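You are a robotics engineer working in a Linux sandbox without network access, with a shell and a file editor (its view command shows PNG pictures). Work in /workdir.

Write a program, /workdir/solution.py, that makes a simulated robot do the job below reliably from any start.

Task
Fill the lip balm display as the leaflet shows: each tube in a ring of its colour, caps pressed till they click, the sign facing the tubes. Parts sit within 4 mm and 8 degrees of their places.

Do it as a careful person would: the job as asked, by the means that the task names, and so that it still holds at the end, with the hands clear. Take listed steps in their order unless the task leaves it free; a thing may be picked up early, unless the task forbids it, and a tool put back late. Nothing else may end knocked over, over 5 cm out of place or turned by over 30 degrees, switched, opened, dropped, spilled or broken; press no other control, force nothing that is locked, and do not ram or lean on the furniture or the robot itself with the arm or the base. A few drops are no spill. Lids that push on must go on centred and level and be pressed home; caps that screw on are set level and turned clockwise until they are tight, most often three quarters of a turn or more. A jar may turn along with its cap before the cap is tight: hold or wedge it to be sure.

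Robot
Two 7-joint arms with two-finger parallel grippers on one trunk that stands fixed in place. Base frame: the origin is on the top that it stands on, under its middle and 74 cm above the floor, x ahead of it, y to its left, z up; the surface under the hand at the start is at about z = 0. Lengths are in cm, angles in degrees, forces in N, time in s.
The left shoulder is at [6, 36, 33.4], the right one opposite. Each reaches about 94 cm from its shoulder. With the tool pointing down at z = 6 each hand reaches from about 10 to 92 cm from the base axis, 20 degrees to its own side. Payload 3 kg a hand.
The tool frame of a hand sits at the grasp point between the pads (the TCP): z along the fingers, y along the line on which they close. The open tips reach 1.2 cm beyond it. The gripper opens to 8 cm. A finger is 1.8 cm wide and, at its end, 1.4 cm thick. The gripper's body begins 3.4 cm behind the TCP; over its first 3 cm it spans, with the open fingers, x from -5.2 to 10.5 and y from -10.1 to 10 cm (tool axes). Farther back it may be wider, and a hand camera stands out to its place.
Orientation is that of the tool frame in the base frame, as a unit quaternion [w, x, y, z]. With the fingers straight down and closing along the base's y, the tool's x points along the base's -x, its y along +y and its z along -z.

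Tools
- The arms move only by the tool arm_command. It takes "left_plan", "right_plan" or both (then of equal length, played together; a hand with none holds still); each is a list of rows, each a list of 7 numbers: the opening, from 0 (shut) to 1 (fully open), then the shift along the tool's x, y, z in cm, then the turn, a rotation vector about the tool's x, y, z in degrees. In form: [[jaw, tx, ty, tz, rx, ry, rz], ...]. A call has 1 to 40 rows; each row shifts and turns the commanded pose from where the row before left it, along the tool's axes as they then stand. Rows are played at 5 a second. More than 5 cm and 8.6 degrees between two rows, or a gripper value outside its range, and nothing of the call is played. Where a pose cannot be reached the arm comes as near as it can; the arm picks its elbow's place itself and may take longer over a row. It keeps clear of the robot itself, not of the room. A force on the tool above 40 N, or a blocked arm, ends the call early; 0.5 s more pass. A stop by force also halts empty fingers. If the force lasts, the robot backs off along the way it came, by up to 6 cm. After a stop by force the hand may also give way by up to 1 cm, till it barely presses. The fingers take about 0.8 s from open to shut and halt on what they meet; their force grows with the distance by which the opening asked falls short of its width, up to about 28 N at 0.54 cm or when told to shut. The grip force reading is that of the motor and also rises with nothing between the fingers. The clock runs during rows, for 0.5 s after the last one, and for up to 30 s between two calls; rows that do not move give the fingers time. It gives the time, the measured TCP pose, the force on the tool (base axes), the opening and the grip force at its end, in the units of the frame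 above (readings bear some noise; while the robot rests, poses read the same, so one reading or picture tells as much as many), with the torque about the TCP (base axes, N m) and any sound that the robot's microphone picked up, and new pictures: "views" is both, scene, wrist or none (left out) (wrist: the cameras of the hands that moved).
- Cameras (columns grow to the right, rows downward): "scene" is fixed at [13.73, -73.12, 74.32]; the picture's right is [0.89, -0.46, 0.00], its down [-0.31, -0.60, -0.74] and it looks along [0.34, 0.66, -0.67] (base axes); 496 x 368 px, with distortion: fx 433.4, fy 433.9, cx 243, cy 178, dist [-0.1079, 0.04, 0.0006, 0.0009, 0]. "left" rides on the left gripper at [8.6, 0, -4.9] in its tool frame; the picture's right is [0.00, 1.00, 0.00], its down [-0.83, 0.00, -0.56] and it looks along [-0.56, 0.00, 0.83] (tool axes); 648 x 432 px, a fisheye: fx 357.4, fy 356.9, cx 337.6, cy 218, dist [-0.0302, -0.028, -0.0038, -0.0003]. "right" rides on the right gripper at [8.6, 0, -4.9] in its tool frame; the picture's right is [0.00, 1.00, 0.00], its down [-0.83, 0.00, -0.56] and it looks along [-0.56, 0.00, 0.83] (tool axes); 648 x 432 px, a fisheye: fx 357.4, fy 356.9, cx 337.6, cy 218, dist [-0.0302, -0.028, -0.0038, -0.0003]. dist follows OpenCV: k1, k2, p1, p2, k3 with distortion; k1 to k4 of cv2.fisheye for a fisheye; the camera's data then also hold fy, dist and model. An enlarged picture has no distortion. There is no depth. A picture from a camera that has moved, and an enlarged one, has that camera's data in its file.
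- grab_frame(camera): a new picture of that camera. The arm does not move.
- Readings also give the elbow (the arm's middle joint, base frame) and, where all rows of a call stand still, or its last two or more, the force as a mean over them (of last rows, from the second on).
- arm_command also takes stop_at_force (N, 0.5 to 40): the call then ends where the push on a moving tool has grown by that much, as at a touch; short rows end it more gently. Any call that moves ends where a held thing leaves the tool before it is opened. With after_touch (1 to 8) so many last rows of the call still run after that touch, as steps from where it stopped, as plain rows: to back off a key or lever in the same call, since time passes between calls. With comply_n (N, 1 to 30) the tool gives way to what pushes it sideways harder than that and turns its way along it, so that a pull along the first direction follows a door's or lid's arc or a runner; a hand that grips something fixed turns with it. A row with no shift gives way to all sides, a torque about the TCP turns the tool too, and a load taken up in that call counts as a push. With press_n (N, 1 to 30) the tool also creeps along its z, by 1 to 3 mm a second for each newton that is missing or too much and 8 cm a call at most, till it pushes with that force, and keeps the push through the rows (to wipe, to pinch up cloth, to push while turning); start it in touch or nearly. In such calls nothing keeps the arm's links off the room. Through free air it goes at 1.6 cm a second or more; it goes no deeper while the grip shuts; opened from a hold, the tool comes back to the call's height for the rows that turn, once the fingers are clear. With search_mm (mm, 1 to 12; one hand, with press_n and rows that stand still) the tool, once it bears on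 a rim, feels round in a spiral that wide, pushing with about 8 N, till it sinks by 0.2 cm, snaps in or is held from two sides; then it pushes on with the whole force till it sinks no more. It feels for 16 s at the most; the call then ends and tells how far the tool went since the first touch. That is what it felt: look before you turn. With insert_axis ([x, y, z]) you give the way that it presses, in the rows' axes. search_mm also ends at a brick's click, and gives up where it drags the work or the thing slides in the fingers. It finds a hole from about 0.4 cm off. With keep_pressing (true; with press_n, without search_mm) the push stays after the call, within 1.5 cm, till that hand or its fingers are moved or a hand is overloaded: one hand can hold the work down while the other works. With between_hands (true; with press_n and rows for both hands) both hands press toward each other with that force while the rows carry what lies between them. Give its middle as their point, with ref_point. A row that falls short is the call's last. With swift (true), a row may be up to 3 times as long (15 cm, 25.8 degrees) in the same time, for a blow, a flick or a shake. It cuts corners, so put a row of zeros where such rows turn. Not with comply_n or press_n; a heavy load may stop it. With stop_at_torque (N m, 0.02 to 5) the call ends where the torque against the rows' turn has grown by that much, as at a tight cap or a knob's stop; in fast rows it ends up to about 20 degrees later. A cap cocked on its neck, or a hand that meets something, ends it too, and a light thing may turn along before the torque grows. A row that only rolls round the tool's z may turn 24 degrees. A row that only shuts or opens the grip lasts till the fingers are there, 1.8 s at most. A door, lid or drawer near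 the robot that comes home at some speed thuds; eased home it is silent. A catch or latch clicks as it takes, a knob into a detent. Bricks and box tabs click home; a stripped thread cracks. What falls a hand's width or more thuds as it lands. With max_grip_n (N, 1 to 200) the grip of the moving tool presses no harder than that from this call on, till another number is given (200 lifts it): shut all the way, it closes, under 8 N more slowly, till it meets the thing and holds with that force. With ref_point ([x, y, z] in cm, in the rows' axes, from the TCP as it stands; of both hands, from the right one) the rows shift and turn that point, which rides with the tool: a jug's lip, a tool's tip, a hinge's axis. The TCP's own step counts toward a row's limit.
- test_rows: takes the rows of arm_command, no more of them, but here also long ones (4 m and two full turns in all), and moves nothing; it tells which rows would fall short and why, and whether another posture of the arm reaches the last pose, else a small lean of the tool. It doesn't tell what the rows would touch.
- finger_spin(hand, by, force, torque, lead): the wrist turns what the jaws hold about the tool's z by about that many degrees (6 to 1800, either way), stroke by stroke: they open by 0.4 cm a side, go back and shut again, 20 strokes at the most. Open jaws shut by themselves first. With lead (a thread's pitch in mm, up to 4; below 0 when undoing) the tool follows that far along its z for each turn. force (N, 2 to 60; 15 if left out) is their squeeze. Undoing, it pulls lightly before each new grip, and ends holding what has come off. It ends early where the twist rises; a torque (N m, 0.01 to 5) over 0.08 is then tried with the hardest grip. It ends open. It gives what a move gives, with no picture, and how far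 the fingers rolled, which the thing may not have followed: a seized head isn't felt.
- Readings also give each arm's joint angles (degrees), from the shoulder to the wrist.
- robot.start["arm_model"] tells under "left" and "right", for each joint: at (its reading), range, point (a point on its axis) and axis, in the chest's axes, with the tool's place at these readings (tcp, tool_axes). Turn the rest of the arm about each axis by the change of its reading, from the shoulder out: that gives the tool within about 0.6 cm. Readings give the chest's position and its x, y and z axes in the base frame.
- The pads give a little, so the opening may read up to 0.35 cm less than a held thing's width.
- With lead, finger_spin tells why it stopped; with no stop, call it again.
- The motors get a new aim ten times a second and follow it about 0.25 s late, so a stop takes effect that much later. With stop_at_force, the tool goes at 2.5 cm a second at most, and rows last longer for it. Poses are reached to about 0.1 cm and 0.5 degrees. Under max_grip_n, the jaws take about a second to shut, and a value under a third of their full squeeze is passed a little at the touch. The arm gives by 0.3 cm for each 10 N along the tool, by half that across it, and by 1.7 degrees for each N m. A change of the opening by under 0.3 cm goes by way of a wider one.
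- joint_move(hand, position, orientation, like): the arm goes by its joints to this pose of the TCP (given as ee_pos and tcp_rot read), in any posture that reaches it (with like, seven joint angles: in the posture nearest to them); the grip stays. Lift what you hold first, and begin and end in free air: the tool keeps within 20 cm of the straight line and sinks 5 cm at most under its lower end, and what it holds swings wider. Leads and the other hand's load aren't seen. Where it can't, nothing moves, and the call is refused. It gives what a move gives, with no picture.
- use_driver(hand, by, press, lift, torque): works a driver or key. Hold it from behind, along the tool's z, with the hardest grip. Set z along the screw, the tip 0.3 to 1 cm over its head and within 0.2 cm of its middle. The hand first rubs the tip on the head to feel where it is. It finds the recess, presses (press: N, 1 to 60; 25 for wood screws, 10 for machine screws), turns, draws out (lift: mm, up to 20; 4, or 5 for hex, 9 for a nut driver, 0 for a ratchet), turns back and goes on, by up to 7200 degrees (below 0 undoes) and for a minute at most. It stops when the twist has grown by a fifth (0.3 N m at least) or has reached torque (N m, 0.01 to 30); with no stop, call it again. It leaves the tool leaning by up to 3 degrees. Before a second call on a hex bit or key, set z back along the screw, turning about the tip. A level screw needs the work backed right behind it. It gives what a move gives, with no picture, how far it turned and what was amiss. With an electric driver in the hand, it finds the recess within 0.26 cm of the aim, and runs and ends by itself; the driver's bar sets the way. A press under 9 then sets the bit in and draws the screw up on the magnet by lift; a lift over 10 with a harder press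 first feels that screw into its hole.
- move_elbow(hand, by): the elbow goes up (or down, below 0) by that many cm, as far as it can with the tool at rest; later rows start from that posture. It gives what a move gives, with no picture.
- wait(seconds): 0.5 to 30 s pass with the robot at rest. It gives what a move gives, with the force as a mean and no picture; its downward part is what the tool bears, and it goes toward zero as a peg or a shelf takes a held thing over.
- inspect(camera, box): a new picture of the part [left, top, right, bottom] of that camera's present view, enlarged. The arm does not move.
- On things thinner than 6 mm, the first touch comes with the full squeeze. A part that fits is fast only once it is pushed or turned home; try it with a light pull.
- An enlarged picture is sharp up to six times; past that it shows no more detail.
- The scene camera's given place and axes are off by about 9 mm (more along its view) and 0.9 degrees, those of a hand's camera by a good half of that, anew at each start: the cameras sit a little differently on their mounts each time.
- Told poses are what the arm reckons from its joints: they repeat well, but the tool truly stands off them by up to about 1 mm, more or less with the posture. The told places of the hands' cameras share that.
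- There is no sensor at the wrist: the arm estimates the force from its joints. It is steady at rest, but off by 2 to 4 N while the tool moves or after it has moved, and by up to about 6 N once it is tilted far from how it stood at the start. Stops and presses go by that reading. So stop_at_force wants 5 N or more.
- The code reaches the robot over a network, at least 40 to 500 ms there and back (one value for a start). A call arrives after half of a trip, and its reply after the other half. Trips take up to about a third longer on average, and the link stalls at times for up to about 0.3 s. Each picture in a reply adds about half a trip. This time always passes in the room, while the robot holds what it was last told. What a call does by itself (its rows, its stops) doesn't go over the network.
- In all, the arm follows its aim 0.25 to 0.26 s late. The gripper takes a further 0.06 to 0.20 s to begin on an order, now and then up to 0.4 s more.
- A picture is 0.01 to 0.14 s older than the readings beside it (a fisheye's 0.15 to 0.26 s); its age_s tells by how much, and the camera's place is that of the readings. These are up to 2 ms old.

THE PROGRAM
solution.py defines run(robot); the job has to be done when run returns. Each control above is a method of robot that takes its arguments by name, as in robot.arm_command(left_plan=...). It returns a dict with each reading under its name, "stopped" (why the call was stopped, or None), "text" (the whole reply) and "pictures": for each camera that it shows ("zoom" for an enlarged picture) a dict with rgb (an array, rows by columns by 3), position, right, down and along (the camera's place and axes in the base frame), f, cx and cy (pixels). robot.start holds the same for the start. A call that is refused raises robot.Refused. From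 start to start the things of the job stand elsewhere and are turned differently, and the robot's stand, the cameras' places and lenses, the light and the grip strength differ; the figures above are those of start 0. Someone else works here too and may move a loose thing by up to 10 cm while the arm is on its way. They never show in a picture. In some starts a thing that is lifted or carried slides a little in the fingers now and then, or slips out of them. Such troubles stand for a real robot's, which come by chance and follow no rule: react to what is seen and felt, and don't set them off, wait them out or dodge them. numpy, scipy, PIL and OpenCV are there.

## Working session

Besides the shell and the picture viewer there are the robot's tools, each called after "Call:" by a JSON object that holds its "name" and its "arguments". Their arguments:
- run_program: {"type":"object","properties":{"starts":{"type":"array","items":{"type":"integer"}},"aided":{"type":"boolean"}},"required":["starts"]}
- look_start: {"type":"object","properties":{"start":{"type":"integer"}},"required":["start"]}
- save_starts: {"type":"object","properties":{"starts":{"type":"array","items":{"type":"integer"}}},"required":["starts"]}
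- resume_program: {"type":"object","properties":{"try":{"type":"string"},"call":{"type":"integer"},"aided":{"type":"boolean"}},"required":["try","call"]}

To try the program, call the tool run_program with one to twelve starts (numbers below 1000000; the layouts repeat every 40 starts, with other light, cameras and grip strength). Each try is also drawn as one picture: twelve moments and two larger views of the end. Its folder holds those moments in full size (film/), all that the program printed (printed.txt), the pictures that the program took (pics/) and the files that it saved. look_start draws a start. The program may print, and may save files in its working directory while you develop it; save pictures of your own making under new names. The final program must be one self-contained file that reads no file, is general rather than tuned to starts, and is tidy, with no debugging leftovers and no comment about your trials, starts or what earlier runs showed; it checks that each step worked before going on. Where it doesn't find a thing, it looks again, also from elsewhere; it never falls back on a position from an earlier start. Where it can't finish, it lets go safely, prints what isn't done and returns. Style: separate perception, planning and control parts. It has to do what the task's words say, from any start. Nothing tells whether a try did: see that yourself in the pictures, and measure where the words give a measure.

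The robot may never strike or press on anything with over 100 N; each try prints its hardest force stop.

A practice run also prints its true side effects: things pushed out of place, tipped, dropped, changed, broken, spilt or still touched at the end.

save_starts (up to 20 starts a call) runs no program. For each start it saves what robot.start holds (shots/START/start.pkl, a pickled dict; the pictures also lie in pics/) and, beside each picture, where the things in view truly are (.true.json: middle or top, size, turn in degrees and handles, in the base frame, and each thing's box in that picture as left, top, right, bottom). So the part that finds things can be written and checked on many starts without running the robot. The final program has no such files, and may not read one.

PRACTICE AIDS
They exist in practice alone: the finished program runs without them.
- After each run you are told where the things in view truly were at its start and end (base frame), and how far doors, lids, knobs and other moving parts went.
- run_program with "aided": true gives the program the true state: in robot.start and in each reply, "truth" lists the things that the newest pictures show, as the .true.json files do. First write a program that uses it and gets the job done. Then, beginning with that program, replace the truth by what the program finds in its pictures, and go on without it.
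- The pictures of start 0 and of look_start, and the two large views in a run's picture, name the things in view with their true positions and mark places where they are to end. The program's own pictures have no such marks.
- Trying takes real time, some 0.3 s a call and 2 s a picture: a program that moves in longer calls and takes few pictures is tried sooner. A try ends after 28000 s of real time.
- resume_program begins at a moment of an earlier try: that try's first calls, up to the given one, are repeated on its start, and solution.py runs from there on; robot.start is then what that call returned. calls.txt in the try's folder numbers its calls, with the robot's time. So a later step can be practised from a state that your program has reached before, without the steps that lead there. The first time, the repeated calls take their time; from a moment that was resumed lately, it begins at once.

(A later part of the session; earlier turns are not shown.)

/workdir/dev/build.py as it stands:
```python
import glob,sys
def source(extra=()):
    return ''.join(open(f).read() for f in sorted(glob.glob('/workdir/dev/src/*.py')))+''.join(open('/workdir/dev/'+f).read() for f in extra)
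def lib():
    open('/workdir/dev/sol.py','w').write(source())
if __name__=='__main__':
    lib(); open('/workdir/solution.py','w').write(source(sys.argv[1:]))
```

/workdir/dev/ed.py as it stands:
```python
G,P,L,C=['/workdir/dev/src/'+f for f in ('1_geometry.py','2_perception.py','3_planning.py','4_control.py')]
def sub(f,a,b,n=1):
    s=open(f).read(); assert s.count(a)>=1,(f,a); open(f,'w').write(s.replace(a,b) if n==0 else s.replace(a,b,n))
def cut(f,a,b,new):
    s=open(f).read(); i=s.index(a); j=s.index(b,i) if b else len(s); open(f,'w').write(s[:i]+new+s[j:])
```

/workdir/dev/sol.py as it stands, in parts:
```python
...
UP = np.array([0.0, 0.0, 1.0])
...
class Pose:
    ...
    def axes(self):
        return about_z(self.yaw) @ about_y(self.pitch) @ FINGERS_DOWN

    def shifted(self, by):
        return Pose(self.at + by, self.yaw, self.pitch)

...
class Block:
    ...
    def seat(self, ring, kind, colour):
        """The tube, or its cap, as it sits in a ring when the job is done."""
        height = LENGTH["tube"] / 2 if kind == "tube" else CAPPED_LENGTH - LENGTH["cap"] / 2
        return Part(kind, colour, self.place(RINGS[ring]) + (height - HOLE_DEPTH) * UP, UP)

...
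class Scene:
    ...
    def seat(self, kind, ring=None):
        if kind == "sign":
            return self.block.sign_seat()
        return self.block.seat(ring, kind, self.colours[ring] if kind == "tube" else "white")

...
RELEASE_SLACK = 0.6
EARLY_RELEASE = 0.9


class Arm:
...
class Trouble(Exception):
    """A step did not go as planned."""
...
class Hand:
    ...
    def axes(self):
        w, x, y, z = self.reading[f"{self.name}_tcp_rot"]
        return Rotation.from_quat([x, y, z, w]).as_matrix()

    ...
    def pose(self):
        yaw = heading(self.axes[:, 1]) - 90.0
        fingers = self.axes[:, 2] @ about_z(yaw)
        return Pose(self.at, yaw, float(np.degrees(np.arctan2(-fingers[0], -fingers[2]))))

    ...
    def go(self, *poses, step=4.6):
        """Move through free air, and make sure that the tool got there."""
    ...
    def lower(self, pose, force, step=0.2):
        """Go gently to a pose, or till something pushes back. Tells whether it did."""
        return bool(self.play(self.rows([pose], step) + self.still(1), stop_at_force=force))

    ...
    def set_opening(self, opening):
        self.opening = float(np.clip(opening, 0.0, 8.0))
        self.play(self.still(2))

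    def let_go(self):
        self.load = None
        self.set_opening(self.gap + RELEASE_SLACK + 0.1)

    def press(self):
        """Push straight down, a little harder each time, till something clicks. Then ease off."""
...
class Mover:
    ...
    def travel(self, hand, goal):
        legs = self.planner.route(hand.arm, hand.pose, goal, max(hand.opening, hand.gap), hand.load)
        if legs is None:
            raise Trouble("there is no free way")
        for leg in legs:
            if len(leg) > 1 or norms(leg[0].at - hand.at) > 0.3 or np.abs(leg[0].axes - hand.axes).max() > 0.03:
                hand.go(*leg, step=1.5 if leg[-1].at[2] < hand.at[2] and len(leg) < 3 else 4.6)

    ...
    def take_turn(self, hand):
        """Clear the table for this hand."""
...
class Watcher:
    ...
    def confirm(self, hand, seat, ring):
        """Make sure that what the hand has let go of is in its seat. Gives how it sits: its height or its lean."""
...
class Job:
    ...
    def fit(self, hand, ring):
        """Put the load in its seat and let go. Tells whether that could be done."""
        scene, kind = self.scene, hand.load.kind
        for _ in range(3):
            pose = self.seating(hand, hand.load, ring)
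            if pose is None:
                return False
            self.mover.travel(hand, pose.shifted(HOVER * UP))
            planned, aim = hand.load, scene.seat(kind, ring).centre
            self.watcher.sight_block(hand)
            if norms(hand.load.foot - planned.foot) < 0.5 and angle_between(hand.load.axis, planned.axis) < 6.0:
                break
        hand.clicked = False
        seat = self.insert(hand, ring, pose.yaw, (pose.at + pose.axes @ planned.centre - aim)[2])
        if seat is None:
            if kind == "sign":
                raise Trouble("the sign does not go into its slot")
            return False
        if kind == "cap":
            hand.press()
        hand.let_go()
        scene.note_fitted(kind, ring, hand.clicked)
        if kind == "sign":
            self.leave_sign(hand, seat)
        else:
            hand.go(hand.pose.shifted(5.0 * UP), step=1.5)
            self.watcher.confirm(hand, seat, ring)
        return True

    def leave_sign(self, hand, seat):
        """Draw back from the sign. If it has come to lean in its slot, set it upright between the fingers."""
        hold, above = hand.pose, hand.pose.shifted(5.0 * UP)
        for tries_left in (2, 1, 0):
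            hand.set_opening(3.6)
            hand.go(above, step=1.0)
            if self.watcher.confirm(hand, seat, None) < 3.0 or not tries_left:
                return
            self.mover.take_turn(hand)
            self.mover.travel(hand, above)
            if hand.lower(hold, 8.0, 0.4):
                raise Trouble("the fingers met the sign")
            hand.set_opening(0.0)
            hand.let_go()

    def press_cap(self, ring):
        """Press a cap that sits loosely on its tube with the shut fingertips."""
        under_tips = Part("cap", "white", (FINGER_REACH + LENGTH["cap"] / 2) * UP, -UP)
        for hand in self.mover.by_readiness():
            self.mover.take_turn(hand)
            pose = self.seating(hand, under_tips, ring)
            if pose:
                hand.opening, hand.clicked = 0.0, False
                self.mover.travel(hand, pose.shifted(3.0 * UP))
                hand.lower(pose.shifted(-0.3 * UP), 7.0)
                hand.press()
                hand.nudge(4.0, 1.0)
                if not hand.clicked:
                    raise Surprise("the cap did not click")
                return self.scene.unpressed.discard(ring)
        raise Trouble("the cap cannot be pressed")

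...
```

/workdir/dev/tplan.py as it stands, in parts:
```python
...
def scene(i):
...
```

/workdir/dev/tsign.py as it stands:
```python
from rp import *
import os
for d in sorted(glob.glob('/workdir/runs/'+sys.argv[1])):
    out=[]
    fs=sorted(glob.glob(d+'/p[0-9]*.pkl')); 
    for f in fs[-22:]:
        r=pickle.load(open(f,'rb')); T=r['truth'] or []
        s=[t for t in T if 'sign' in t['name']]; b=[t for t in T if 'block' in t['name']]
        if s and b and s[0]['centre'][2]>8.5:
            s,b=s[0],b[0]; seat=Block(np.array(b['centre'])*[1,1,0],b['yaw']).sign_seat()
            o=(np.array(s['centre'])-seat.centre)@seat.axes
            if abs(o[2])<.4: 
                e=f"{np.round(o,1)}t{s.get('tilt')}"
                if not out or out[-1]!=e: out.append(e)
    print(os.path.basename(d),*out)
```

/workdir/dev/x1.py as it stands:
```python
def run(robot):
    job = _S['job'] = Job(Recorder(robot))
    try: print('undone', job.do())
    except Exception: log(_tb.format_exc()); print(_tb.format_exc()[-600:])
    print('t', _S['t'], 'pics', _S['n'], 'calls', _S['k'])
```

Call:
{"name": "resume_program", "arguments": {"try": "021_start229", "call": 822, "aided": true}}

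```text
start 229: the program ran to its end; ended at 1659 s after 100 calls; force stops 0; side effects: none; picture: runs/022_start229/film.png
truly, at the start (base frame, cm): display block middle [35.1, -4.9, 2.3], turned -99.0 degrees; orange lip balm middle [42.5, -42.8, 3.5], turned -73.0 degrees; purple lip balm middle [30.8, -19.5, 3.0], turned -176.0 degrees; purple lip balm middle [31.7, -24.3, 3.0], turned 14.0 degrees; orange lip balm middle [41.5, -22.8, 3.0], turned 38.0 degrees; green lip balm middle [48.8, -27.0, 3.0], turned -60.0 degrees; orange lip balm middle [31.0, -43.3, 3.5], turned 51.0 degrees; green lip balm middle [23.8, -20.1, 3.0], turned -143.0 degrees; lip balm sign middle [43.5, 23.5, 6.5], turned -90.0 degrees; lip balm cap middle [37.2, 31.3, 1.6], turned 177.0 degrees; lip balm cap middle [50.1, 24.7, 1.1], turned -81.0 degrees; lip balm cap middle [24.2, -2.9, 1.1], turned 166.0 degrees; lip balm cap middle [51.0, 14.9, 1.1], turned 28.0 degrees; lip balm cap middle [31.6, 35.5, 1.1], turned -146.0 degrees; lip balm cap middle [23.9, 1.5, 1.1], turned -10.0 degrees; display leaflet middle [63.2, -24.0, 13.3], turned -91.0 degrees
truly, at the end (base frame, cm): display block middle [35.1, -4.9, 2.3], turned -99.0 degrees; orange lip balm middle [35.0, -11.9, 6.0], turned -23.0 degrees; purple lip balm middle [36.4, -2.9, 6.0], turned -164.0 degrees; purple lip balm middle [35.7, -7.4, 6.0], turned 25.0 degrees; orange lip balm middle [37.2, 1.7, 6.0], turned 49.0 degrees; green lip balm middle [31.7, 0.3, 4.2], turned 81.0 degrees; orange lip balm middle [30.9, -4.3, 4.2], turned -118.0 degrees; green lip balm middle [30.3, -8.8, 4.2], turned 148.0 degrees; lip balm sign middle [40.4, -5.7, 9.0], turned -99.0 degrees; lip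 balm cap middle [35.0, -11.9, 8.7], turned 118.0 degrees; lip balm cap middle [50.1, 24.7, 1.1], turned -81.0 degrees; lip balm cap middle [30.9, -4.3, 6.9], turned 179.0 degrees; lip balm cap middle [36.4, -2.9, 8.7], turned 107.0 degrees; lip balm cap middle [37.2, 1.7, 8.7], turned -31.0 degrees; lip balm cap middle [31.7, 0.3, 6.9], turned -74.0 degrees; lip balm cap middle [35.7, -7.4, 8.7], turned 30.0 degrees
[-0.98766023  0.15658643 -0.00282138] [ 2.82137719e-03 -2.22266052e-04 -9.99995995e-01]
0 0.01 F-1.5 roll 0.2 [40.7, -5.8, 9.0] t0 | [40.5, -5.8, 9.0] t2 | [40.2, -5.7, 9.0] t5
0.15 0.13 F-2.3 roll -0.5 [40.8, -5.8, 9.0] t1 | [40.7, -5.8, 9.0] t0 | [40.8, -5.8, 9.0] t1
0.3 0.24 F-4.7 roll 0.0 [40.8, -5.8, 9.0] t2 | [40.8, -5.8, 9.0] t2 | [40.8, -5.8, 9.0] t2
0.45 0.35 F-5.8 roll -1.4 [40.9, -5.8, 9.0] t3 | [40.9, -5.8, 9.0] t2 | [40.9, -5.8, 9.0] t2
0.0 -0.05 F-0.2 roll 0.0 [40.7, -5.8, 9.0] t0 | [40.5, -5.8, 9.0] t2 | [40.4, -5.7, 9.0] t3
-0.15 -0.13 F-0.6 roll 0.0 [40.6, -5.8, 9.0] t0 | [40.5, -5.8, 9.0] t2 | [40.5, -5.8, 9.0] t2
-0.3 -0.26 F0.5 roll -0.1 [40.5, -5.8, 9.0] t1 | [40.5, -5.8, 9.0] t1 | [40.5, -5.8, 9.0] t1
-0.45 -0.36 F1.5 roll -0.2 [40.5, -5.8, 9.0] t1 | [40.5, -5.7, 9.0] t1 | [40.5, -5.7, 9.0] t1
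0.0 0.02 F-2.1 roll 0.0 [40.7, -5.8, 9.0] t1 | [40.6, -5.8, 9.0] t0 | [40.6, -5.8, 9.0] t0
0.2 0.16 F-4.0 roll 0.2 [40.8, -5.8, 9.0] t1 | [40.9, -5.8, 9.0] t2 | [40.9, -5.8, 9.0] t2
-0.2 -0.24 F0.7 roll -0.1 [40.5, -5.8, 9.0] t1 | [40.4, -5.7, 9.0] t2 | [40.4, -5.7, 9.0] t2
```

```bash
cd /workdir/dev; export OMP_NUM_THREADS=1; cat > tmp1.py <<'E'
from ed import *
sub(C,'''            hand.press()
        hand.let_go()
        scene.note_fitted''','''            hand.press()
        elif kind == "sign":
            hand.go(hand.pose.shifted(SIGN_REST * seat.axes[:, 1]))
        hand.let_go()
        scene.note_fitted''')
cut(C,'    def leave_sign(self','    def press_cap(','''    def leave_sign(self, hand, seat):
        """Draw back from the sign. If it has toppled across its slot, rest it on a wall of the slot anew."""
        hold, above = hand.pose, hand.pose.shifted(5.0 * UP)
        for shift in (-2.0 * SIGN_REST, 0.4 * SIGN_REST, None):
            hand.set_opening(3.6)
            hand.go(above, step=1.0)
            if self.watcher.confirm(hand, seat, None) < 3.0 or shift is None:
                return
            self.mover.take_turn(hand)
            self.mover.travel(hand, above)
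            if hand.lower(hold.shifted(shift * seat.axes[:, 1]), 8.0, 0.4):
                raise Trouble("the fingers met the sign")
            hand.set_opening(0.0)
            hand.let_go()

''')
sub(L,'''EARLY_RELEASE = 0.9
''','''EARLY_RELEASE = 0.9
SIGN_REST = 0.25  # off the slot's middle, so that the sign stands against one wall and cannot topple
''')
E
python tmp1.py; python build.py rec.py x1.py
```

```text
(no output)
```

Call:
{"name": "run_program", "arguments": {"starts": [269,266,240,241,242,243,245,246,247,248], "aided": true}}

```text
start 269: the program ran to its end; ended at 726 s after 472 calls; force stops 0; side effects: none; picture: runs/023_start269/film.png
truly, at the start (base frame, cm): display block middle [35.1, -4.9, 2.3], turned -99.0 degrees; orange lip balm middle [42.5, -42.8, 3.5], turned -73.0 degrees; purple lip balm middle [30.8, -19.5, 3.0], turned -176.0 degrees; purple lip balm middle [31.7, -24.3, 3.0], turned 14.0 degrees; orange lip balm middle [41.5, -22.8, 3.0], turned 38.0 degrees; green lip balm middle [48.8, -27.0, 3.0], turned -60.0 degrees; orange lip balm middle [31.0, -43.3, 3.5], turned 51.0 degrees; green lip balm middle [23.8, -20.1, 3.0], turned -143.0 degrees; lip balm sign middle [43.5, 23.5, 6.5], turned -90.0 degrees; lip balm cap middle [37.2, 31.3, 1.6], turned 177.0 degrees; lip balm cap middle [50.1, 24.7, 1.1], turned -81.0 degrees; lip balm cap middle [21.8, 32.1, 1.1], turned 148.0 degrees; lip balm cap middle [24.2, -2.9, 1.1], turned 166.0 degrees; lip balm cap middle [51.0, 14.9, 1.1], turned 28.0 degrees; lip balm cap middle [31.5, 35.5, 1.1], turned -146.0 degrees; lip balm cap middle [23.9, 1.5, 1.1], turned -10.0 degrees
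truly, at the end (base frame, cm): display block middle [35.1, -4.9, 2.3], turned -99.0 degrees; orange lip balm middle [35.0, -11.9, 6.0], turned -23.0 degrees; purple lip balm middle [36.4, -2.8, 6.0], turned -164.0 degrees; purple lip balm middle [35.7, -7.4, 6.0], turned 25.0 degrees; orange lip balm middle [37.1, 1.7, 6.0], turned 48.0 degrees; green lip balm middle [31.7, 0.3, 4.2], turned 81.0 degrees; orange lip balm middle [31.0, -4.3, 4.2], turned -118.0 degrees; green lip balm middle [30.2, -8.9, 4.2], turned 148.0 degrees; lip balm sign middle [40.8, -5.8, 9.0], turned -99.0 degrees; lip balm cap middle [31.7, 0.3, 6.9], turned 128.0 degrees; lip balm cap middle [35.0, -11.9, 8.7], turned -10.0 degrees; lip balm cap middle [30.2, -8.9, 6.9], turned 168.0 degrees; lip balm cap middle [36.4, -2.8, 8.7], turned 108.0 degrees; lip balm cap middle [37.1, 1.7, 8.7], turned -31.0 degrees; lip balm cap middle [31.0, -4.3, 6.9], turned -136.0 degrees; lip balm cap middle [35.7, -7.4, 8.7], turned 30.0 degrees
@472 undone []
@472 t 726.4 pics 114 calls 472

start 266: the program ran to its end; ended at 1180 s after 601 calls; force stops 0; side effects: none; picture: runs/023_start266/film.png
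truly, at the start (base frame, cm): display block middle [41.5, -6.3, 2.3], turned 67.0 degrees; orange lip balm middle [42.0, -28.1, 3.0], turned -85.0 degrees; purple lip balm middle [41.6, -41.8, 3.5], turned -74.0 degrees; purple lip balm middle [18.6, -13.2, 3.0], turned 23.0 degrees; orange lip balm middle [22.1, -23.8, 3.0], turned 68.0 degrees; green lip balm middle [51.0, -49.2, 3.0], turned -40.0 degrees; orange lip balm middle [38.5, -25.4, 3.0], turned 71.0 degrees; green lip balm middle [48.2, -26.3, 3.0], turned 31.0 degrees; lip balm sign middle [43.5, 18.2, 6.5], turned -92.0 degrees; lip balm cap middle [46.2, 17.2, 1.6], turned 149.0 degrees; lip balm cap middle [33.2, 27.2, 1.6], turned -124.0 degrees; lip balm cap middle [27.5, -20.8, 1.1], turned -120.0 degrees; lip balm cap middle [46.2, 25.3, 1.6], turned -91.0 degrees; lip balm cap middle [24.8, 25.5, 1.1], turned 10.0 degrees; lip balm cap middle [40.5, 21.2, 1.6], turned -174.0 degrees; lip balm cap middle [21.0, 9.1, 1.1], turned -95.0 degrees
truly, at the end (base frame, cm): display block middle [41.5, -6.3, 2.3], turned 67.0 degrees; orange lip balm middle [37.9, -12.2, 6.0], turned -108.0 degrees; purple lip balm middle [39.7, -8.0, 6.0], turned -26.0 degrees; purple lip balm middle [41.5, -3.7, 6.0], turned 70.0 degrees; orange lip balm middle [45.4, -7.9, 4.2], turned 155.0 degrees; green lip balm middle [43.7, -12.1, 4.2], turned -73.0 degrees; orange lip balm middle [43.3, 0.4, 6.0], turned 108.0 degrees; green lip balm middle [47.2, -3.7, 4.2], turned 149.0 degrees; lip balm sign middle [36.3, -4.1, 9.0], turned 67.0 degrees; lip balm cap middle [47.2, -3.7, 6.9], turned -162.0 degrees; lip balm cap middle [41.5, -3.7, 8.7], turned -148.0 degrees; lip balm cap middle [39.7, -8.0, 8.7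], turned -102.0 degrees; lip balm cap middle [45.4, -7.9, 6.9], turned -74.0 degrees; lip balm cap middle [43.7, -12.1, 6.9], turned -53.0 degrees; lip balm cap middle [43.3, 0.4, 8.7], turned -77.0 degrees; lip balm cap middle [37.9, -12.2, 8.7], turned -137.0 degrees
@454 the cap's top was in doubt
@463 the hand met something beside the white cap
@601 undone []
@601 t 1179.7 pics 147 calls 601

start 240: the program ran to its end; ended at 907 s after 459 calls; force stops 0; side effects: none; picture: runs/023_start240/film.png
truly, at the start (base frame, cm): display block middle [35.5, -5.5, 2.3], turned -90.0 degrees; orange lip balm middle [18.3, -14.3, 3.0], turned 28.0 degrees; purple lip balm middle [21.9, -28.6, 3.0], turned 140.0 degrees; purple lip balm middle [46.8, -28.0, 3.5], turned 97.0 degrees; orange lip balm middle [25.1, -11.5, 3.0], turned 28.0 degrees; green lip balm middle [46.6, -12.0, 3.0], turned 35.0 degrees; orange lip balm middle [38.1, -19.9, 3.0], turned 167.0 degrees; green lip balm middle [27.9, -29.1, 3.5], turned 38.0 degrees; lip balm sign middle [42.3, 27.3, 6.5], turned -86.0 degrees; lip balm cap middle [31.1, 8.5, 1.1], turned 102.0 degrees; lip balm cap middle [45.5, 3.3, 1.1], turned -175.0 degrees; lip balm cap middle [49.6, -4.5, 1.1], turned 62.0 degrees; lip balm cap middle [45.1, 25.5, 1.6], turned -62.0 degrees; lip balm cap middle [18.8, 6.2, 1.1], turned -30.0 degrees; lip balm cap middle [30.4, 12.9, 1.1], turned -114.0 degrees; lip balm cap middle [44.9, 7.7, 1.1], turned -106.0 degrees
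truly, at the end (base frame, cm): display block middle [35.5, -5.5, 2.3], turned -90.0 degrees; orange lip balm middle [31.3, -5.5, 4.2], turned -22.0 degrees; purple lip balm middle [36.5, -7.8, 6.0], turned -157.0 degrees; purple lip balm middle [36.6, -3.2, 6.0], turned 157.0 degrees; orange lip balm middle [36.5, -12.4, 6.0], turned 88.0 degrees; green lip balm middle [31.3, -0.9, 4.2], turned -175.0 degrees; orange lip balm middle [36.5, 1.5, 6.0], turned -172.0 degrees; green lip balm middle [31.3, -10.1, 4.2], turned -22.0 degrees; lip balm sign middle [41.3, -5.5, 9.0], turned -90.0 degrees; lip balm cap middle [36.6, -3.2, 8.7], turned 92.0 degrees; lip balm cap middle [36.5, -12.4, 8.7], turned -95.0 degrees; lip balm cap middle [31.3, -0.9, 6.9], turned -88.0 degrees; lip balm cap middle [31.3, -10.1, 6.9], turned -63.0 degrees; lip balm cap middle [31.3, -5.5, 6.9], turned -70.0 degrees; lip balm cap middle [36.5, -7.8, 8.7], turned -123.0 degrees; lip balm cap middle [36.5, 1.5, 8.7], turned -76.0 degrees
@459 undone []
@459 t 907.0 pics 113 calls 459

start 241: the program ran to its end; ended at 901 s after 529 calls; force stops 0; side effects: none; picture: runs/023_start241/film.png
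truly, at the start (base frame, cm): display block middle [26.1, -8.8, 2.3], turned -18.0 degrees; orange lip balm middle [49.6, -37.3, 3.0], turned -61.0 degrees; purple lip balm middle [41.0, -3.9, 3.0], turned 24.0 degrees; purple lip balm middle [32.9, -36.0, 3.5], turned -47.0 degrees; orange lip balm middle [50.2, -27.9, 3.0], turned 83.0 degrees; green lip balm middle [36.6, -24.2, 3.0], turned -114.0 degrees; orange lip balm middle [27.6, -21.7, 3.0], turned -15.0 degrees; green lip balm middle [24.2, -41.3, 3.5], turned -49.0 degrees; lip balm sign middle [43.5, 18.5, 6.5], turned -90.0 degrees; lip balm cap middle [41.1, 30.5, 1.1], turned -75.0 degrees; lip balm cap middle [51.9, 6.2, 1.1], turned 84.0 degrees; lip balm cap middle [37.1, 24.4, 1.6], turned -41.0 degrees; lip balm cap middle [45.7, 1.8, 1.1], turned 25.0 degrees; lip balm cap middle [41.7, 6.5, 1.1], turned 97.0 degrees; lip balm cap middle [39.1, 10.7, 1.6], turned -108.0 degrees; display leaflet middle [64.4, -33.6, 13.3], turned -91.0 degrees
truly, at the end (base frame, cm): display block middle [26.1, -8.8, 2.3], turned -18.0 degrees; orange lip balm middle [32.9, -10.0, 6.0], turned 32.0 degrees; purple lip balm middle [24.1, -7.2, 6.0], turned -24.0 degrees; purple lip balm middle [28.5, -8.6, 6.0], turned -5.0 degrees; orange lip balm middle [19.8, -5.8, 6.0], turned 175.0 degrees; green lip balm middle [20.4, -11.5, 4.2], turned -112.0 degrees; orange lip balm middle [24.8, -12.8, 4.2], turned -12.0 degrees; green lip balm middle [29.2, -14.3, 4.2], turned 174.0 degrees; lip balm sign middle [27.7, -3.7, 9.0], turned -18.0 degrees; lip balm cap middle [24.8, -12.8, 6.9], turned -133.0 degrees; lip balm cap middle [19.8, -5.8, 8.7], turned 27.0 degrees; lip balm cap middle [20.4, -11.5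, 6.9], turned -159.0 degrees; lip balm cap middle [24.1, -7.2, 8.7], turned -23.0 degrees; lip balm cap middle [32.9, -10.0, 8.7], turned -51.0 degrees; lip balm cap middle [28.5, -8.6, 8.7], turned 29.0 degrees; lip balm cap middle [29.2, -14.3, 6.9], turned -66.0 degrees
@356 the hand met something beside the white cap
@529 undone []
@529 t 901.2 pics 131 calls 529

start 242: the program ran to its end; ended at 936 s after 584 calls; force stops 0; side effects: none; picture: runs/023_start242/film.png
truly, at the start (base frame, cm): display block middle [30.0, -10.4, 2.3], turned 91.0 degrees; orange lip balm middle [50.9, -40.8, 3.0], turned -117.0 degrees; purple lip balm middle [49.3, -15.2, 3.0], turned 59.0 degrees; purple lip balm middle [41.3, -17.6, 3.0], turned -138.0 degrees; orange lip balm middle [46.1, -43.5, 3.5], turned 74.0 degrees; green lip balm middle [31.1, -44.5, 3.5], turned -145.0 degrees; orange lip balm middle [33.5, -51.0, 3.0], turned 98.0 degrees; green lip balm middle [51.1, -33.0, 3.0], turned 122.0 degrees; lip balm sign middle [43.5, 18.5, 6.5], turned -90.0 degrees; lip balm cap middle [50.8, 6.0, 1.1], turned 1.0 degrees; lip balm cap middle [46.2, -5.7, 1.1], turned -36.0 degrees; lip balm cap middle [34.1, 5.9, 0.8], turned 95.0 degrees; lip balm cap middle [43.8, 30.8, 1.1], turned -109.0 degrees; lip balm cap middle [21.8, 5.7, 1.1], turned 20.0 degrees; lip balm cap middle [29.7, 13.2, 1.6], turned -16.0 degrees; display leaflet middle [64.2, -30.0, 13.3], turned -92.0 degrees
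truly, at the end (base frame, cm): display block middle [29.9, -10.4, 2.3], turned 91.0 degrees; orange lip balm middle [29.0, -17.3, 6.0], turned -65.0 degrees; purple lip balm middle [28.9, -8.1, 6.0], turned 90.0 degrees; purple lip balm middle [29.0, -12.8, 6.0], turned -127.0 degrees; orange lip balm middle [28.8, -3.5, 6.0], turned 145.0 degrees; green lip balm middle [34.0, -5.8, 4.2], turned -124.0 degrees; orange lip balm middle [34.1, -10.3, 4.2], turned 118.0 degrees; green lip balm middle [34.3, -14.9, 4.2], turned 102.0 degrees; lip balm sign middle [24.6, -10.6, 9.0], turned 91.0 degrees; lip balm cap middle [29.0, -17.3, 8.7], turned -27.0 degrees; lip balm cap middle [29.0, -12.8, 8.7], turned -55.0 degrees; lip balm cap middle [34.0, -5.8, 6.9], turned -124.0 degrees; lip balm cap middle [34.1, -10.3, 6.9], turned 95.0 degrees; lip balm cap middle [28.8, -3.5, 8.7], turned -138.0 degrees; lip balm cap middle [28.9, -8.1, 8.7], turned 1.0 degrees; lip balm cap middle [34.3, -14.9, 6.9], turned -95.0 degrees
@478 the white cap is no longer as it was seen
@584 undone []
@584 t 935.6 pics 140 calls 584

start 243: the program ran to its end; ended at 879 s after 489 calls; force stops 0; side effects: none; picture: runs/023_start243/film.png
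truly, at the start (base frame, cm): display block middle [30.2, -7.5, 2.3], turned 79.0 degrees; orange lip balm middle [43.2, -10.4, 3.0], turned 140.0 degrees; purple lip balm middle [39.3, -32.1, 3.5], turned 153.0 degrees; purple lip balm middle [47.6, -15.6, 3.0], turned 133.0 degrees; orange lip balm middle [20.1, -24.2, 3.0], turned 126.0 degrees; green lip balm middle [43.5, -51.9, 3.0], turned 78.0 degrees; orange lip balm middle [39.5, -26.3, 3.0], turned 60.0 degrees; green lip balm middle [51.5, -34.6, 3.0], turned 98.0 degrees; lip balm sign middle [43.5, 18.5, 6.5], turned -90.0 degrees; lip balm cap middle [32.5, 30.3, 1.1], turned 174.0 degrees; lip balm cap middle [21.1, 9.4, 1.1], turned 147.0 degrees; lip balm cap middle [54.5, -1.6, 1.1], turned -102.0 degrees; lip balm cap middle [29.1, 30.3, 1.1], turned 177.0 degrees; lip balm cap middle [50.5, 12.3, 1.1], turned 59.0 degrees; lip balm cap middle [37.9, 12.8, 1.6], turned -94.0 degrees; lip balm cap middle [25.6, 29.7, 1.1], turned -169.0 degrees
truly, at the end (base frame, cm): display block middle [30.2, -7.5, 2.3], turned 79.0 degrees; orange lip balm middle [27.9, -14.2, 6.0], turned 128.0 degrees; purple lip balm middle [29.7, -5.1, 6.0], turned 161.0 degrees; purple lip balm middle [28.8, -9.7, 6.0], turned 142.0 degrees; orange lip balm middle [34.4, -8.4, 4.2], turned 54.0 degrees; green lip balm middle [35.2, -3.8, 4.2], turned 42.0 degrees; orange lip balm middle [30.7, -0.6, 6.0], turned 70.0 degrees; green lip balm middle [33.4, -12.9, 4.2], turned 66.0 degrees; lip balm sign middle [24.5, -6.6, 9.0], turned 79.0 degrees; lip balm cap middle [34.4, -8.4, 6.9], turned 82.0 degrees; lip balm cap middle [29.7, -5.1, 8.7], turned 126.0 degrees; lip balm cap middle [28.8, -9.7, 8.7], turned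 -133.0 degrees; lip balm cap middle [35.2, -3.8, 6.9], turned -69.0 degrees; lip balm cap middle [27.9, -14.2, 8.7], turned 117.0 degrees; lip balm cap middle [30.7, -0.6, 8.7], turned -15.0 degrees; lip balm cap middle [33.4, -12.9, 6.9], turned -170.0 degrees
@489 undone []
@489 t 878.5 pics 118 calls 489

start 245: the program ran to its end; ended at 1063 s after 611 calls; force stops 0; side effects: none; picture: runs/023_start245/film.png
truly, at the start (base frame, cm): display block middle [41.9, 0.3, 2.3], turned -65.0 degrees; orange lip balm middle [41.1, -27.1, 3.5], turned -111.0 degrees; purple lip balm middle [31.9, -41.7, 3.0], turned 122.0 degrees; purple lip balm middle [28.3, -10.7, 3.0], turned 180.0 degrees; orange lip balm middle [38.2, -37.0, 3.5], turned 107.0 degrees; green lip balm middle [44.3, -16.9, 3.0], turned 77.0 degrees; orange lip balm middle [22.2, -25.2, 3.0], turned -150.0 degrees; green lip balm middle [51.1, -19.3, 3.0], turned 48.0 degrees; lip balm sign middle [43.9, 30.7, 6.5], turned -95.0 degrees; lip balm cap middle [41.8, 37.1, 1.6], turned -71.0 degrees; lip balm cap middle [32.1, 15.2, 1.1], turned 171.0 degrees; lip balm cap middle [22.2, 27.5, 1.1], turned -64.0 degrees; lip balm cap middle [50.0, 23.0, 0.8], turned -86.0 degrees; lip balm cap middle [24.8, 12.6, 1.1], turned -14.0 degrees; lip balm cap middle [52.7, 18.1, 1.1], turned -46.0 degrees; lip balm cap middle [18.7, 21.6, 1.1], turned 91.0 degrees
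truly, at the end (base frame, cm): display block middle [41.9, 0.3, 2.3], turned -65.0 degrees; orange lip balm middle [39.9, 7.0, 6.0], turned -85.0 degrees; purple lip balm middle [43.8, -1.4, 6.0], turned 126.0 degrees; purple lip balm middle [41.8, 2.8, 6.0], turned -156.0 degrees; orange lip balm middle [45.7, -5.6, 6.0], turned 152.0 degrees; green lip balm middle [36.2, 2.7, 4.2], turned 2.0 degrees; orange lip balm middle [38.0, -1.5, 4.2], turned 165.0 degrees; green lip balm middle [40.0, -5.7, 4.2], turned -88.0 degrees; lip balm sign middle [46.8, 2.5, 9.0], turned -65.0 degrees; lip balm cap middle [40.0, -5.7, 6.9], turned 24.0 degrees; lip balm cap middle [41.8, 2.8, 8.7], turned 155.0 degrees; lip balm cap middle [36.2, 2.7, 6.9], turned -159.0 degrees; lip balm cap middle [38.0, -1.5, 6.9], turned -167.0 degrees; lip balm cap middle [43.8, -1.4, 8.7], turned -40.0 degrees; lip balm cap middle [39.9, 7.0, 8.7], turned 29.0 degrees; lip balm cap middle [45.7, -5.6, 8.7], turned 46.0 degrees
@390 the white cap is no longer as it was seen
@516 the left arm fell short
@543 the right arm fell short
@610 undone []
@610 t 1063.0 pics 144 calls 610

start 246: the program ran to its end; ended at 859 s after 467 calls; force stops 0; side effects: none; picture: runs/023_start246/film.png
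truly, at the start (base frame, cm): display block middle [37.3, -5.8, 2.3], turned 90.0 degrees; orange lip balm middle [42.3, -19.8, 3.0], turned 73.0 degrees; purple lip balm middle [47.8, -21.5, 3.0], turned 92.0 degrees; purple lip balm middle [25.0, -13.6, 3.0], turned -146.0 degrees; orange lip balm middle [34.9, -34.0, 3.5], turned 3.0 degrees; green lip balm middle [36.1, -39.5, 3.5], turned -60.0 degrees; orange lip balm middle [51.3, -0.2, 3.0], turned -38.0 degrees; green lip balm middle [48.4, -4.3, 3.0], turned -53.0 degrees; lip balm sign middle [43.5, 23.5, 6.5], turned -90.0 degrees; lip balm cap middle [30.6, 20.0, 1.6], turned -167.0 degrees; lip balm cap middle [25.0, -2.5, 1.1], turned -146.0 degrees; lip balm cap middle [28.6, 8.7, 1.1], turned 170.0 degrees; lip balm cap middle [18.8, -10.6, 1.1], turned 70.0 degrees; lip balm cap middle [21.4, 29.5, 1.1], turned 134.0 degrees; lip balm cap middle [19.4, 2.1, 1.1], turned 156.0 degrees; lip balm cap middle [26.7, 22.8, 1.6], turned -95.0 degrees
truly, at the end (base frame, cm): display block middle [37.3, -5.8, 2.3], turned 90.0 degrees; orange lip balm middle [36.3, 1.0, 6.0], turned 83.0 degrees; purple lip balm middle [36.3, -8.1, 6.0], turned 133.0 degrees; purple lip balm middle [36.3, -3.5, 6.0], turned -137.0 degrees; orange lip balm middle [41.6, -5.8, 4.2], turned -26.0 degrees; green lip balm middle [41.4, -1.2, 4.2], turned -50.0 degrees; orange lip balm middle [36.3, -12.7, 6.0], turned -58.0 degrees; green lip balm middle [41.5, -10.4, 4.2], turned -3.0 degrees; lip balm sign middle [31.5, -6.0, 9.0], turned 90.0 degrees; lip balm cap middle [41.5, -10.4, 6.9], turned 142.0 degrees; lip balm cap middle [36.3, -8.1, 8.7], turned 124.0 degrees; lip balm cap middle [36.3, -12.7, 8.7],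 turned 140.0 degrees; lip balm cap middle [36.3, -3.5, 8.7], turned 90.0 degrees; lip balm cap middle [41.4, -1.2, 6.9], turned 114.0 degrees; lip balm cap middle [36.3, 1.0, 8.7], turned 117.0 degrees; lip balm cap middle [41.6, -5.8, 6.9], turned -90.0 degrees
@467 undone []
@467 t 858.4 pics 113 calls 467

start 247: the program ran to its end; ended at 1035 s after 545 calls; force stops 0; side effects: none; picture: runs/023_start247/film.png
truly, at the start (base frame, cm): display block middle [34.8, -16.8, 2.3], turned 175.0 degrees; orange lip balm middle [38.1, -51.5, 3.0], turned 11.0 degrees; purple lip balm middle [48.4, -24.2, 3.0], turned 80.0 degrees; purple lip balm middle [49.8, -47.6, 3.0], turned -66.0 degrees; orange lip balm middle [21.2, -34.7, 3.0], turned -38.0 degrees; green lip balm middle [32.5, -47.3, 3.5], turned 73.0 degrees; orange lip balm middle [38.2, -0.3, 3.0], turned 25.0 degrees; green lip balm middle [21.7, -39.1, 3.0], turned -5.0 degrees; lip balm sign middle [43.5, 18.5, 6.5], turned -90.0 degrees; lip balm cap middle [47.1, 0.5, 1.1], turned -150.0 degrees; lip balm cap middle [27.1, 19.5, 1.6], turned -113.0 degrees; lip balm cap middle [23.2, 13.9, 1.1], turned 156.0 degrees; lip balm cap middle [33.2, 11.4, 1.6], turned 46.0 degrees; lip balm cap middle [22.0, 29.6, 1.1], turned -106.0 degrees; lip balm cap middle [37.6, 4.3, 1.1], turned 162.0 degrees; lip balm cap middle [31.5, 30.8, 1.1], turned -103.0 degrees
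truly, at the end (base frame, cm): display block middle [34.8, -16.8, 2.3], turned 175.0 degrees; orange lip balm middle [27.9, -17.2, 6.0], turned 16.0 degrees; purple lip balm middle [37.0, -18.0, 6.0], turned -45.0 degrees; purple lip balm middle [32.4, -17.7, 6.0], turned -61.0 degrees; orange lip balm middle [35.2, -12.6, 4.2], turned 29.0 degrees; green lip balm middle [39.7, -13.0, 4.2], turned 169.0 degrees; orange lip balm middle [41.7, -18.4, 6.0], turned 11.0 degrees; green lip balm middle [30.5, -12.3, 4.2], turned 71.0 degrees; lip balm sign middle [34.3, -22.5, 9.0], turned 175.0 degrees; lip balm cap middle [37.0, -18.0, 8.7], turned 166.0 degrees; lip balm cap middle [35.2, -12.6, 6.9], turned -156.0 degrees; lip balm cap middle [32.4, -17.7, 8.7], turned 61.0 degrees; lip balm cap middle [27.9, -17.2, 8.7], turned 22.0 degrees; lip balm cap middle [30.5, -12.3, 6.9], turned -31.0 degrees; lip balm cap middle [41.7, -18.4, 8.7], turned 157.0 degrees; lip balm cap middle [39.7, -13.0, 6.9], turned -118.0 degrees
@171 the white cap slipped from the fingers
@279 the white cap is no longer as it was seen
@545 undone []
@545 t 1035.2 pics 135 calls 545

start 248: the program ran to its end; ended at 824 s after 526 calls; force stops 0; side effects: none; picture: runs/023_start248/film.png
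truly, at the start (base frame, cm): display block middle [29.3, -16.7, 2.3], turned 4.0 degrees; orange lip balm middle [29.9, -46.0, 3.5], turned -173.0 degrees; purple lip balm middle [50.3, -8.2, 3.0], turned -7.0 degrees; purple lip balm middle [43.9, -26.1, 3.0], turned -16.0 degrees; orange lip balm middle [52.0, -34.9, 3.0], turned 76.0 degrees; green lip balm middle [21.0, -35.7, 3.0], turned -38.0 degrees; orange lip balm middle [20.3, -6.5, 3.0], turned -104.0 degrees; green lip balm middle [41.0, -48.5, 3.5], turned 20.0 degrees; lip balm sign middle [43.5, 18.5, 6.5], turned -90.0 degrees; lip balm cap middle [23.6, 19.0, 1.1], turned -145.0 degrees; lip balm cap middle [32.8, 31.4, 1.1], turned 113.0 degrees; lip balm cap middle [27.0, 5.8, 1.1], turned 57.0 degrees; lip balm cap middle [30.6, -3.2, 1.1], turned 166.0 degrees; lip balm cap middle [39.5, 11.6, 1.6], turned -12.0 degrees; display leaflet middle [64.4, -30.3, 13.3], turned -90.0 degrees; pink sock middle [61.5, 10.8, 1.6], its own corners (two of the hem, then the upper outer ends) [[68.4, 9.8, 1.0], [57.7, 8.8, 4.9], [65.8, 10.7, 0.2], [65.9, 5.2, 0.9]], the middle of its top edge [61.1, 15.2, 0.1], 40% lying open
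truly, at the end (base frame, cm): display block middle [29.3, -16.7, 2.3], turned 4.0 degrees; orange lip balm middle [29.5, -20.9, 4.2], turned 112.0 degrees; purple lip balm middle [26.9, -15.9, 6.0], turned -82.0 degrees; purple lip balm middle [31.5, -15.5, 6.0], turned -52.0 degrees; orange lip balm middle [36.1, -15.2, 6.0], turned 101.0 degrees; green lip balm middle [34.2, -20.5, 4.2], turned -125.0 degrees; orange lip balm middle [22.3, -16.2, 6.0], turned -100.0 degrees; green lip balm middle [25.0, -21.2, 4.2], turned -127.0 degrees; lip balm sign middle [28.9, -11.3, 9.0], turned 4.0 degrees; lip balm cap middle [31.5, -15.5, 8.7], turned 89.0 degrees; lip balm cap middle [25.0, -21.2, 6.9], turned 174.0 degrees; lip balm cap middle [36.1, -15.2, 8.7], turned 55.0 degrees; lip balm cap middle [26.9, -15.9, 8.7], turned 21.0 degrees; lip balm cap middle [34.2, -20.5, 6.9], turned -3.0 degrees; lip balm cap middle [22.3, -16.2, 8.7], turned 150.0 degrees; lip balm cap middle [29.5, -20.9, 6.9], turned 51.0 degrees
@443 the sign slipped from the fingers
@526 undone []
@526 t 824.0 pics 133 calls 526
```

```bash
cd /workdir/dev; export OMP_NUM_THREADS=1; python tsign.py '023_*'; ./lg 023_start248 428 446 200 all | sed 's/ q \[[^]]*\]//' | grep -v "measure_part"; ./lg 023_start248 446 530 150 | grep -v "measure_part\|height_in\|^  #" 
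```

```text
023_start240 [0.  0.2 0. ]t1
023_start241 [-0.1 -0.4  0. ]t3 [-0.1 -0.3  0. ]t1
023_start242 [-0.1 -0.3  0. ]t2
023_start243 [-0.2  0.2  0. ]t2
023_start245 [0.1 0.3 0. ]t3 [ 0.1 -0.2  0. ]t2
023_start246 [-0.2  0.2  0. ]t2
023_start247 [0.  0.1 0. ]t1
023_start248 [-0.  -0.4  0. ]t5 [-0.  -0.2  0. ]t2
023_start266 [-0.  0.  0.]t0
023_start269 [-0.   0.2  0. ]t1
  #428 t658 arm r 6  [34.22, -20.56, 12.59] F [0.1, 1.6, -0.9] g 2.28
confirm @428
  #429 p106 [204, 85, 464, 345]
    height_in_seat white cap -0.01
attempt @429 sign None
  #430 t660 arm r 9  [43.72, -22.46, 30.9] F [-1.0, 0.8, -0.9] g 2.28
  #431 t667 arm r 28  [31.79, -66.61, 32.27] F [1.3, 1.1, 0.3] g 2.28
  #432 t668 arm l 3  [31.73, 66.66, 30.97] F [-0.2, -2.0, 0.4] g 2.3
  #433 t670 joi l 0 {'hand': 'left', 'position': [31.73, 66.66, 30.97], 'orientation': [-0.002029126681714225, -0.4201989380856004, 0.9074292546499839, -0.0009396180170831686], 'like': [-50.0068712875
pick @434 left sign [43.49 18.51  6.51] pose [43.49 18.51 10.31] -90 0.0 gap 2.0 cost 0.6
  #435 t675 arm l 20  [37.42, 18.53, 18.25] F [-0.8, 0.2, 1.3] g 2.0
  #436 p107 
  #437 t676 arm l 4  [43.51, 18.52, 18.25] F [-1.1, -2.0, 0.2] g 2.0
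  #438 p108 
    measure_sign [43.5  18.5   6.44] -89.9 sup 0.84 err [-0.   -0.   -0.06] yaw -90.0 tilt 0
  #439 t678 arm l 5  [43.51, 18.47, 14.53] F [-0.6, -2.4, 0.8] g 2.0
  #440 t679 arm l 3  [43.51, 18.5, 14.19] F [-0.1, -0.9, 0.8] g 2.0
  #441 t682 arm l 11 {'stop_at_force': 8.0} [43.47, 18.48, 10.32] F [0.2, -1.2, 0.9] g 2.0
  #442 t683 arm l 2  [43.48, 18.48, 10.33] F [0.8, -0.8, 0.9] g 0.37
  #443 t685 arm l 6  [43.46, 18.51, 13.8] F [0.1, -0.7, 0.4] g 0.0
PRINT the sign slipped from the fingers
  #444 t686 arm l 6  [43.47, 18.52, 13.79] F [0.5, -0.3, 0.9] g 0.0 stopped in row 1 (left hand): the held thing left the tool; the commanded pose is now the measured on
look_everywhere @444
  #445 t688 arm l 8  [43.46, 18.55, 31.01] F [0.3, -1.4, -0.3] g 7.98
  #446 t690 arm l 8  [53.01, 2.01, 29.5] F [-0.8, -2.4, 1.0] g 7.98
    measure_block [ 29.19 -16.63   0.18] 4.18 d [-0.06 -0.02  0.13] sup 0.79 err [-0.11  0.07  0.18] yaw 4.0 tilt 0
take_stock @470
    measure_block [ 29.22 -16.78   0.11] 4.2 d [ 0.03 -0.14 -0.06] sup 0.54 err [-0.08 -0.08  0.11] yaw 4.0 tilt 0
    lean_in_slot None
    measure_sign [43.29 18.66  6.51] -89.6 sup 0.60 err [-0.11 -0.04  0.01] yaw -90.0 tilt 1
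    measure_sign [43.32 22.57  6.43] -93.8 sup 0.25 err [-0.08  3.87 -0.07] yaw -90.0 tilt 1
    measure_sign [ 49.51 -39.26   6.4 ] -89.0 sup 0.12 err [  6.11 -57.96  -0.1 ] yaw -90.0 tilt 1
    measure_sign [ 49.44 -30.15   6.49] -91.1 sup 0.12 err [  6.04 -48.85  -0.01] yaw -90.0 tilt 1
    find_parts gL(36.7,-61.2)0.45 gL(28.3,-58.6)0.29 gL(42.0,-62.5)0.27 gL(32.4,-58.0)0.24 wL(25.5,39.6)0.23 wL(39.6,36.9)0.21
attempt @481 sign None
pick @483 right sign [43.29 18.66  6.51] pose [43.29 18.66 10.31] 90 0.0 gap 2.0 cost 0.2
    measure_sign [43.31 18.57  6.41] -89.7 sup 0.92 err [-0.09 -0.13 -0.09] yaw -90.0 tilt 1
fit @492
    measure_block [ 29.28 -16.61   0.05] 4.22 d [ 0.06  0.17 -0.06] sup 0.98 err [-0.02  0.09  0.05] yaw 4.0 tilt 0
square_sign @496
    measure_load [-0.02 -0.07  3.83] 0.2 d [-0.09 -0.1   0.  ] 0.0 sup 0.95 err [-0.03  0.04  0.08] yaw 4.0 tilt 0 own 0.0
    measure_block [ 29.24 -16.7    0.06] 4.26 d [-0.04 -0.1   0.  ] sup 0.99 err [-0.06 -0.    0.06] yaw 4.0 tilt 0
leave_sign @506
confirm @508
    lean_in_slot 4.3
confirm @514
    lean_in_slot 1.5
finish @515
take_stock @515
    measure_block [ 29.18 -16.69   0.1 ] 4.16 d [-0.06  0.01  0.04] sup 0.70 err [-0.12  0.01  0.1 ] yaw 4.0 tilt 0
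    lean_in_slot 1.5
PRINT undone []
PRINT t 824.0 pics 133 calls 526
```

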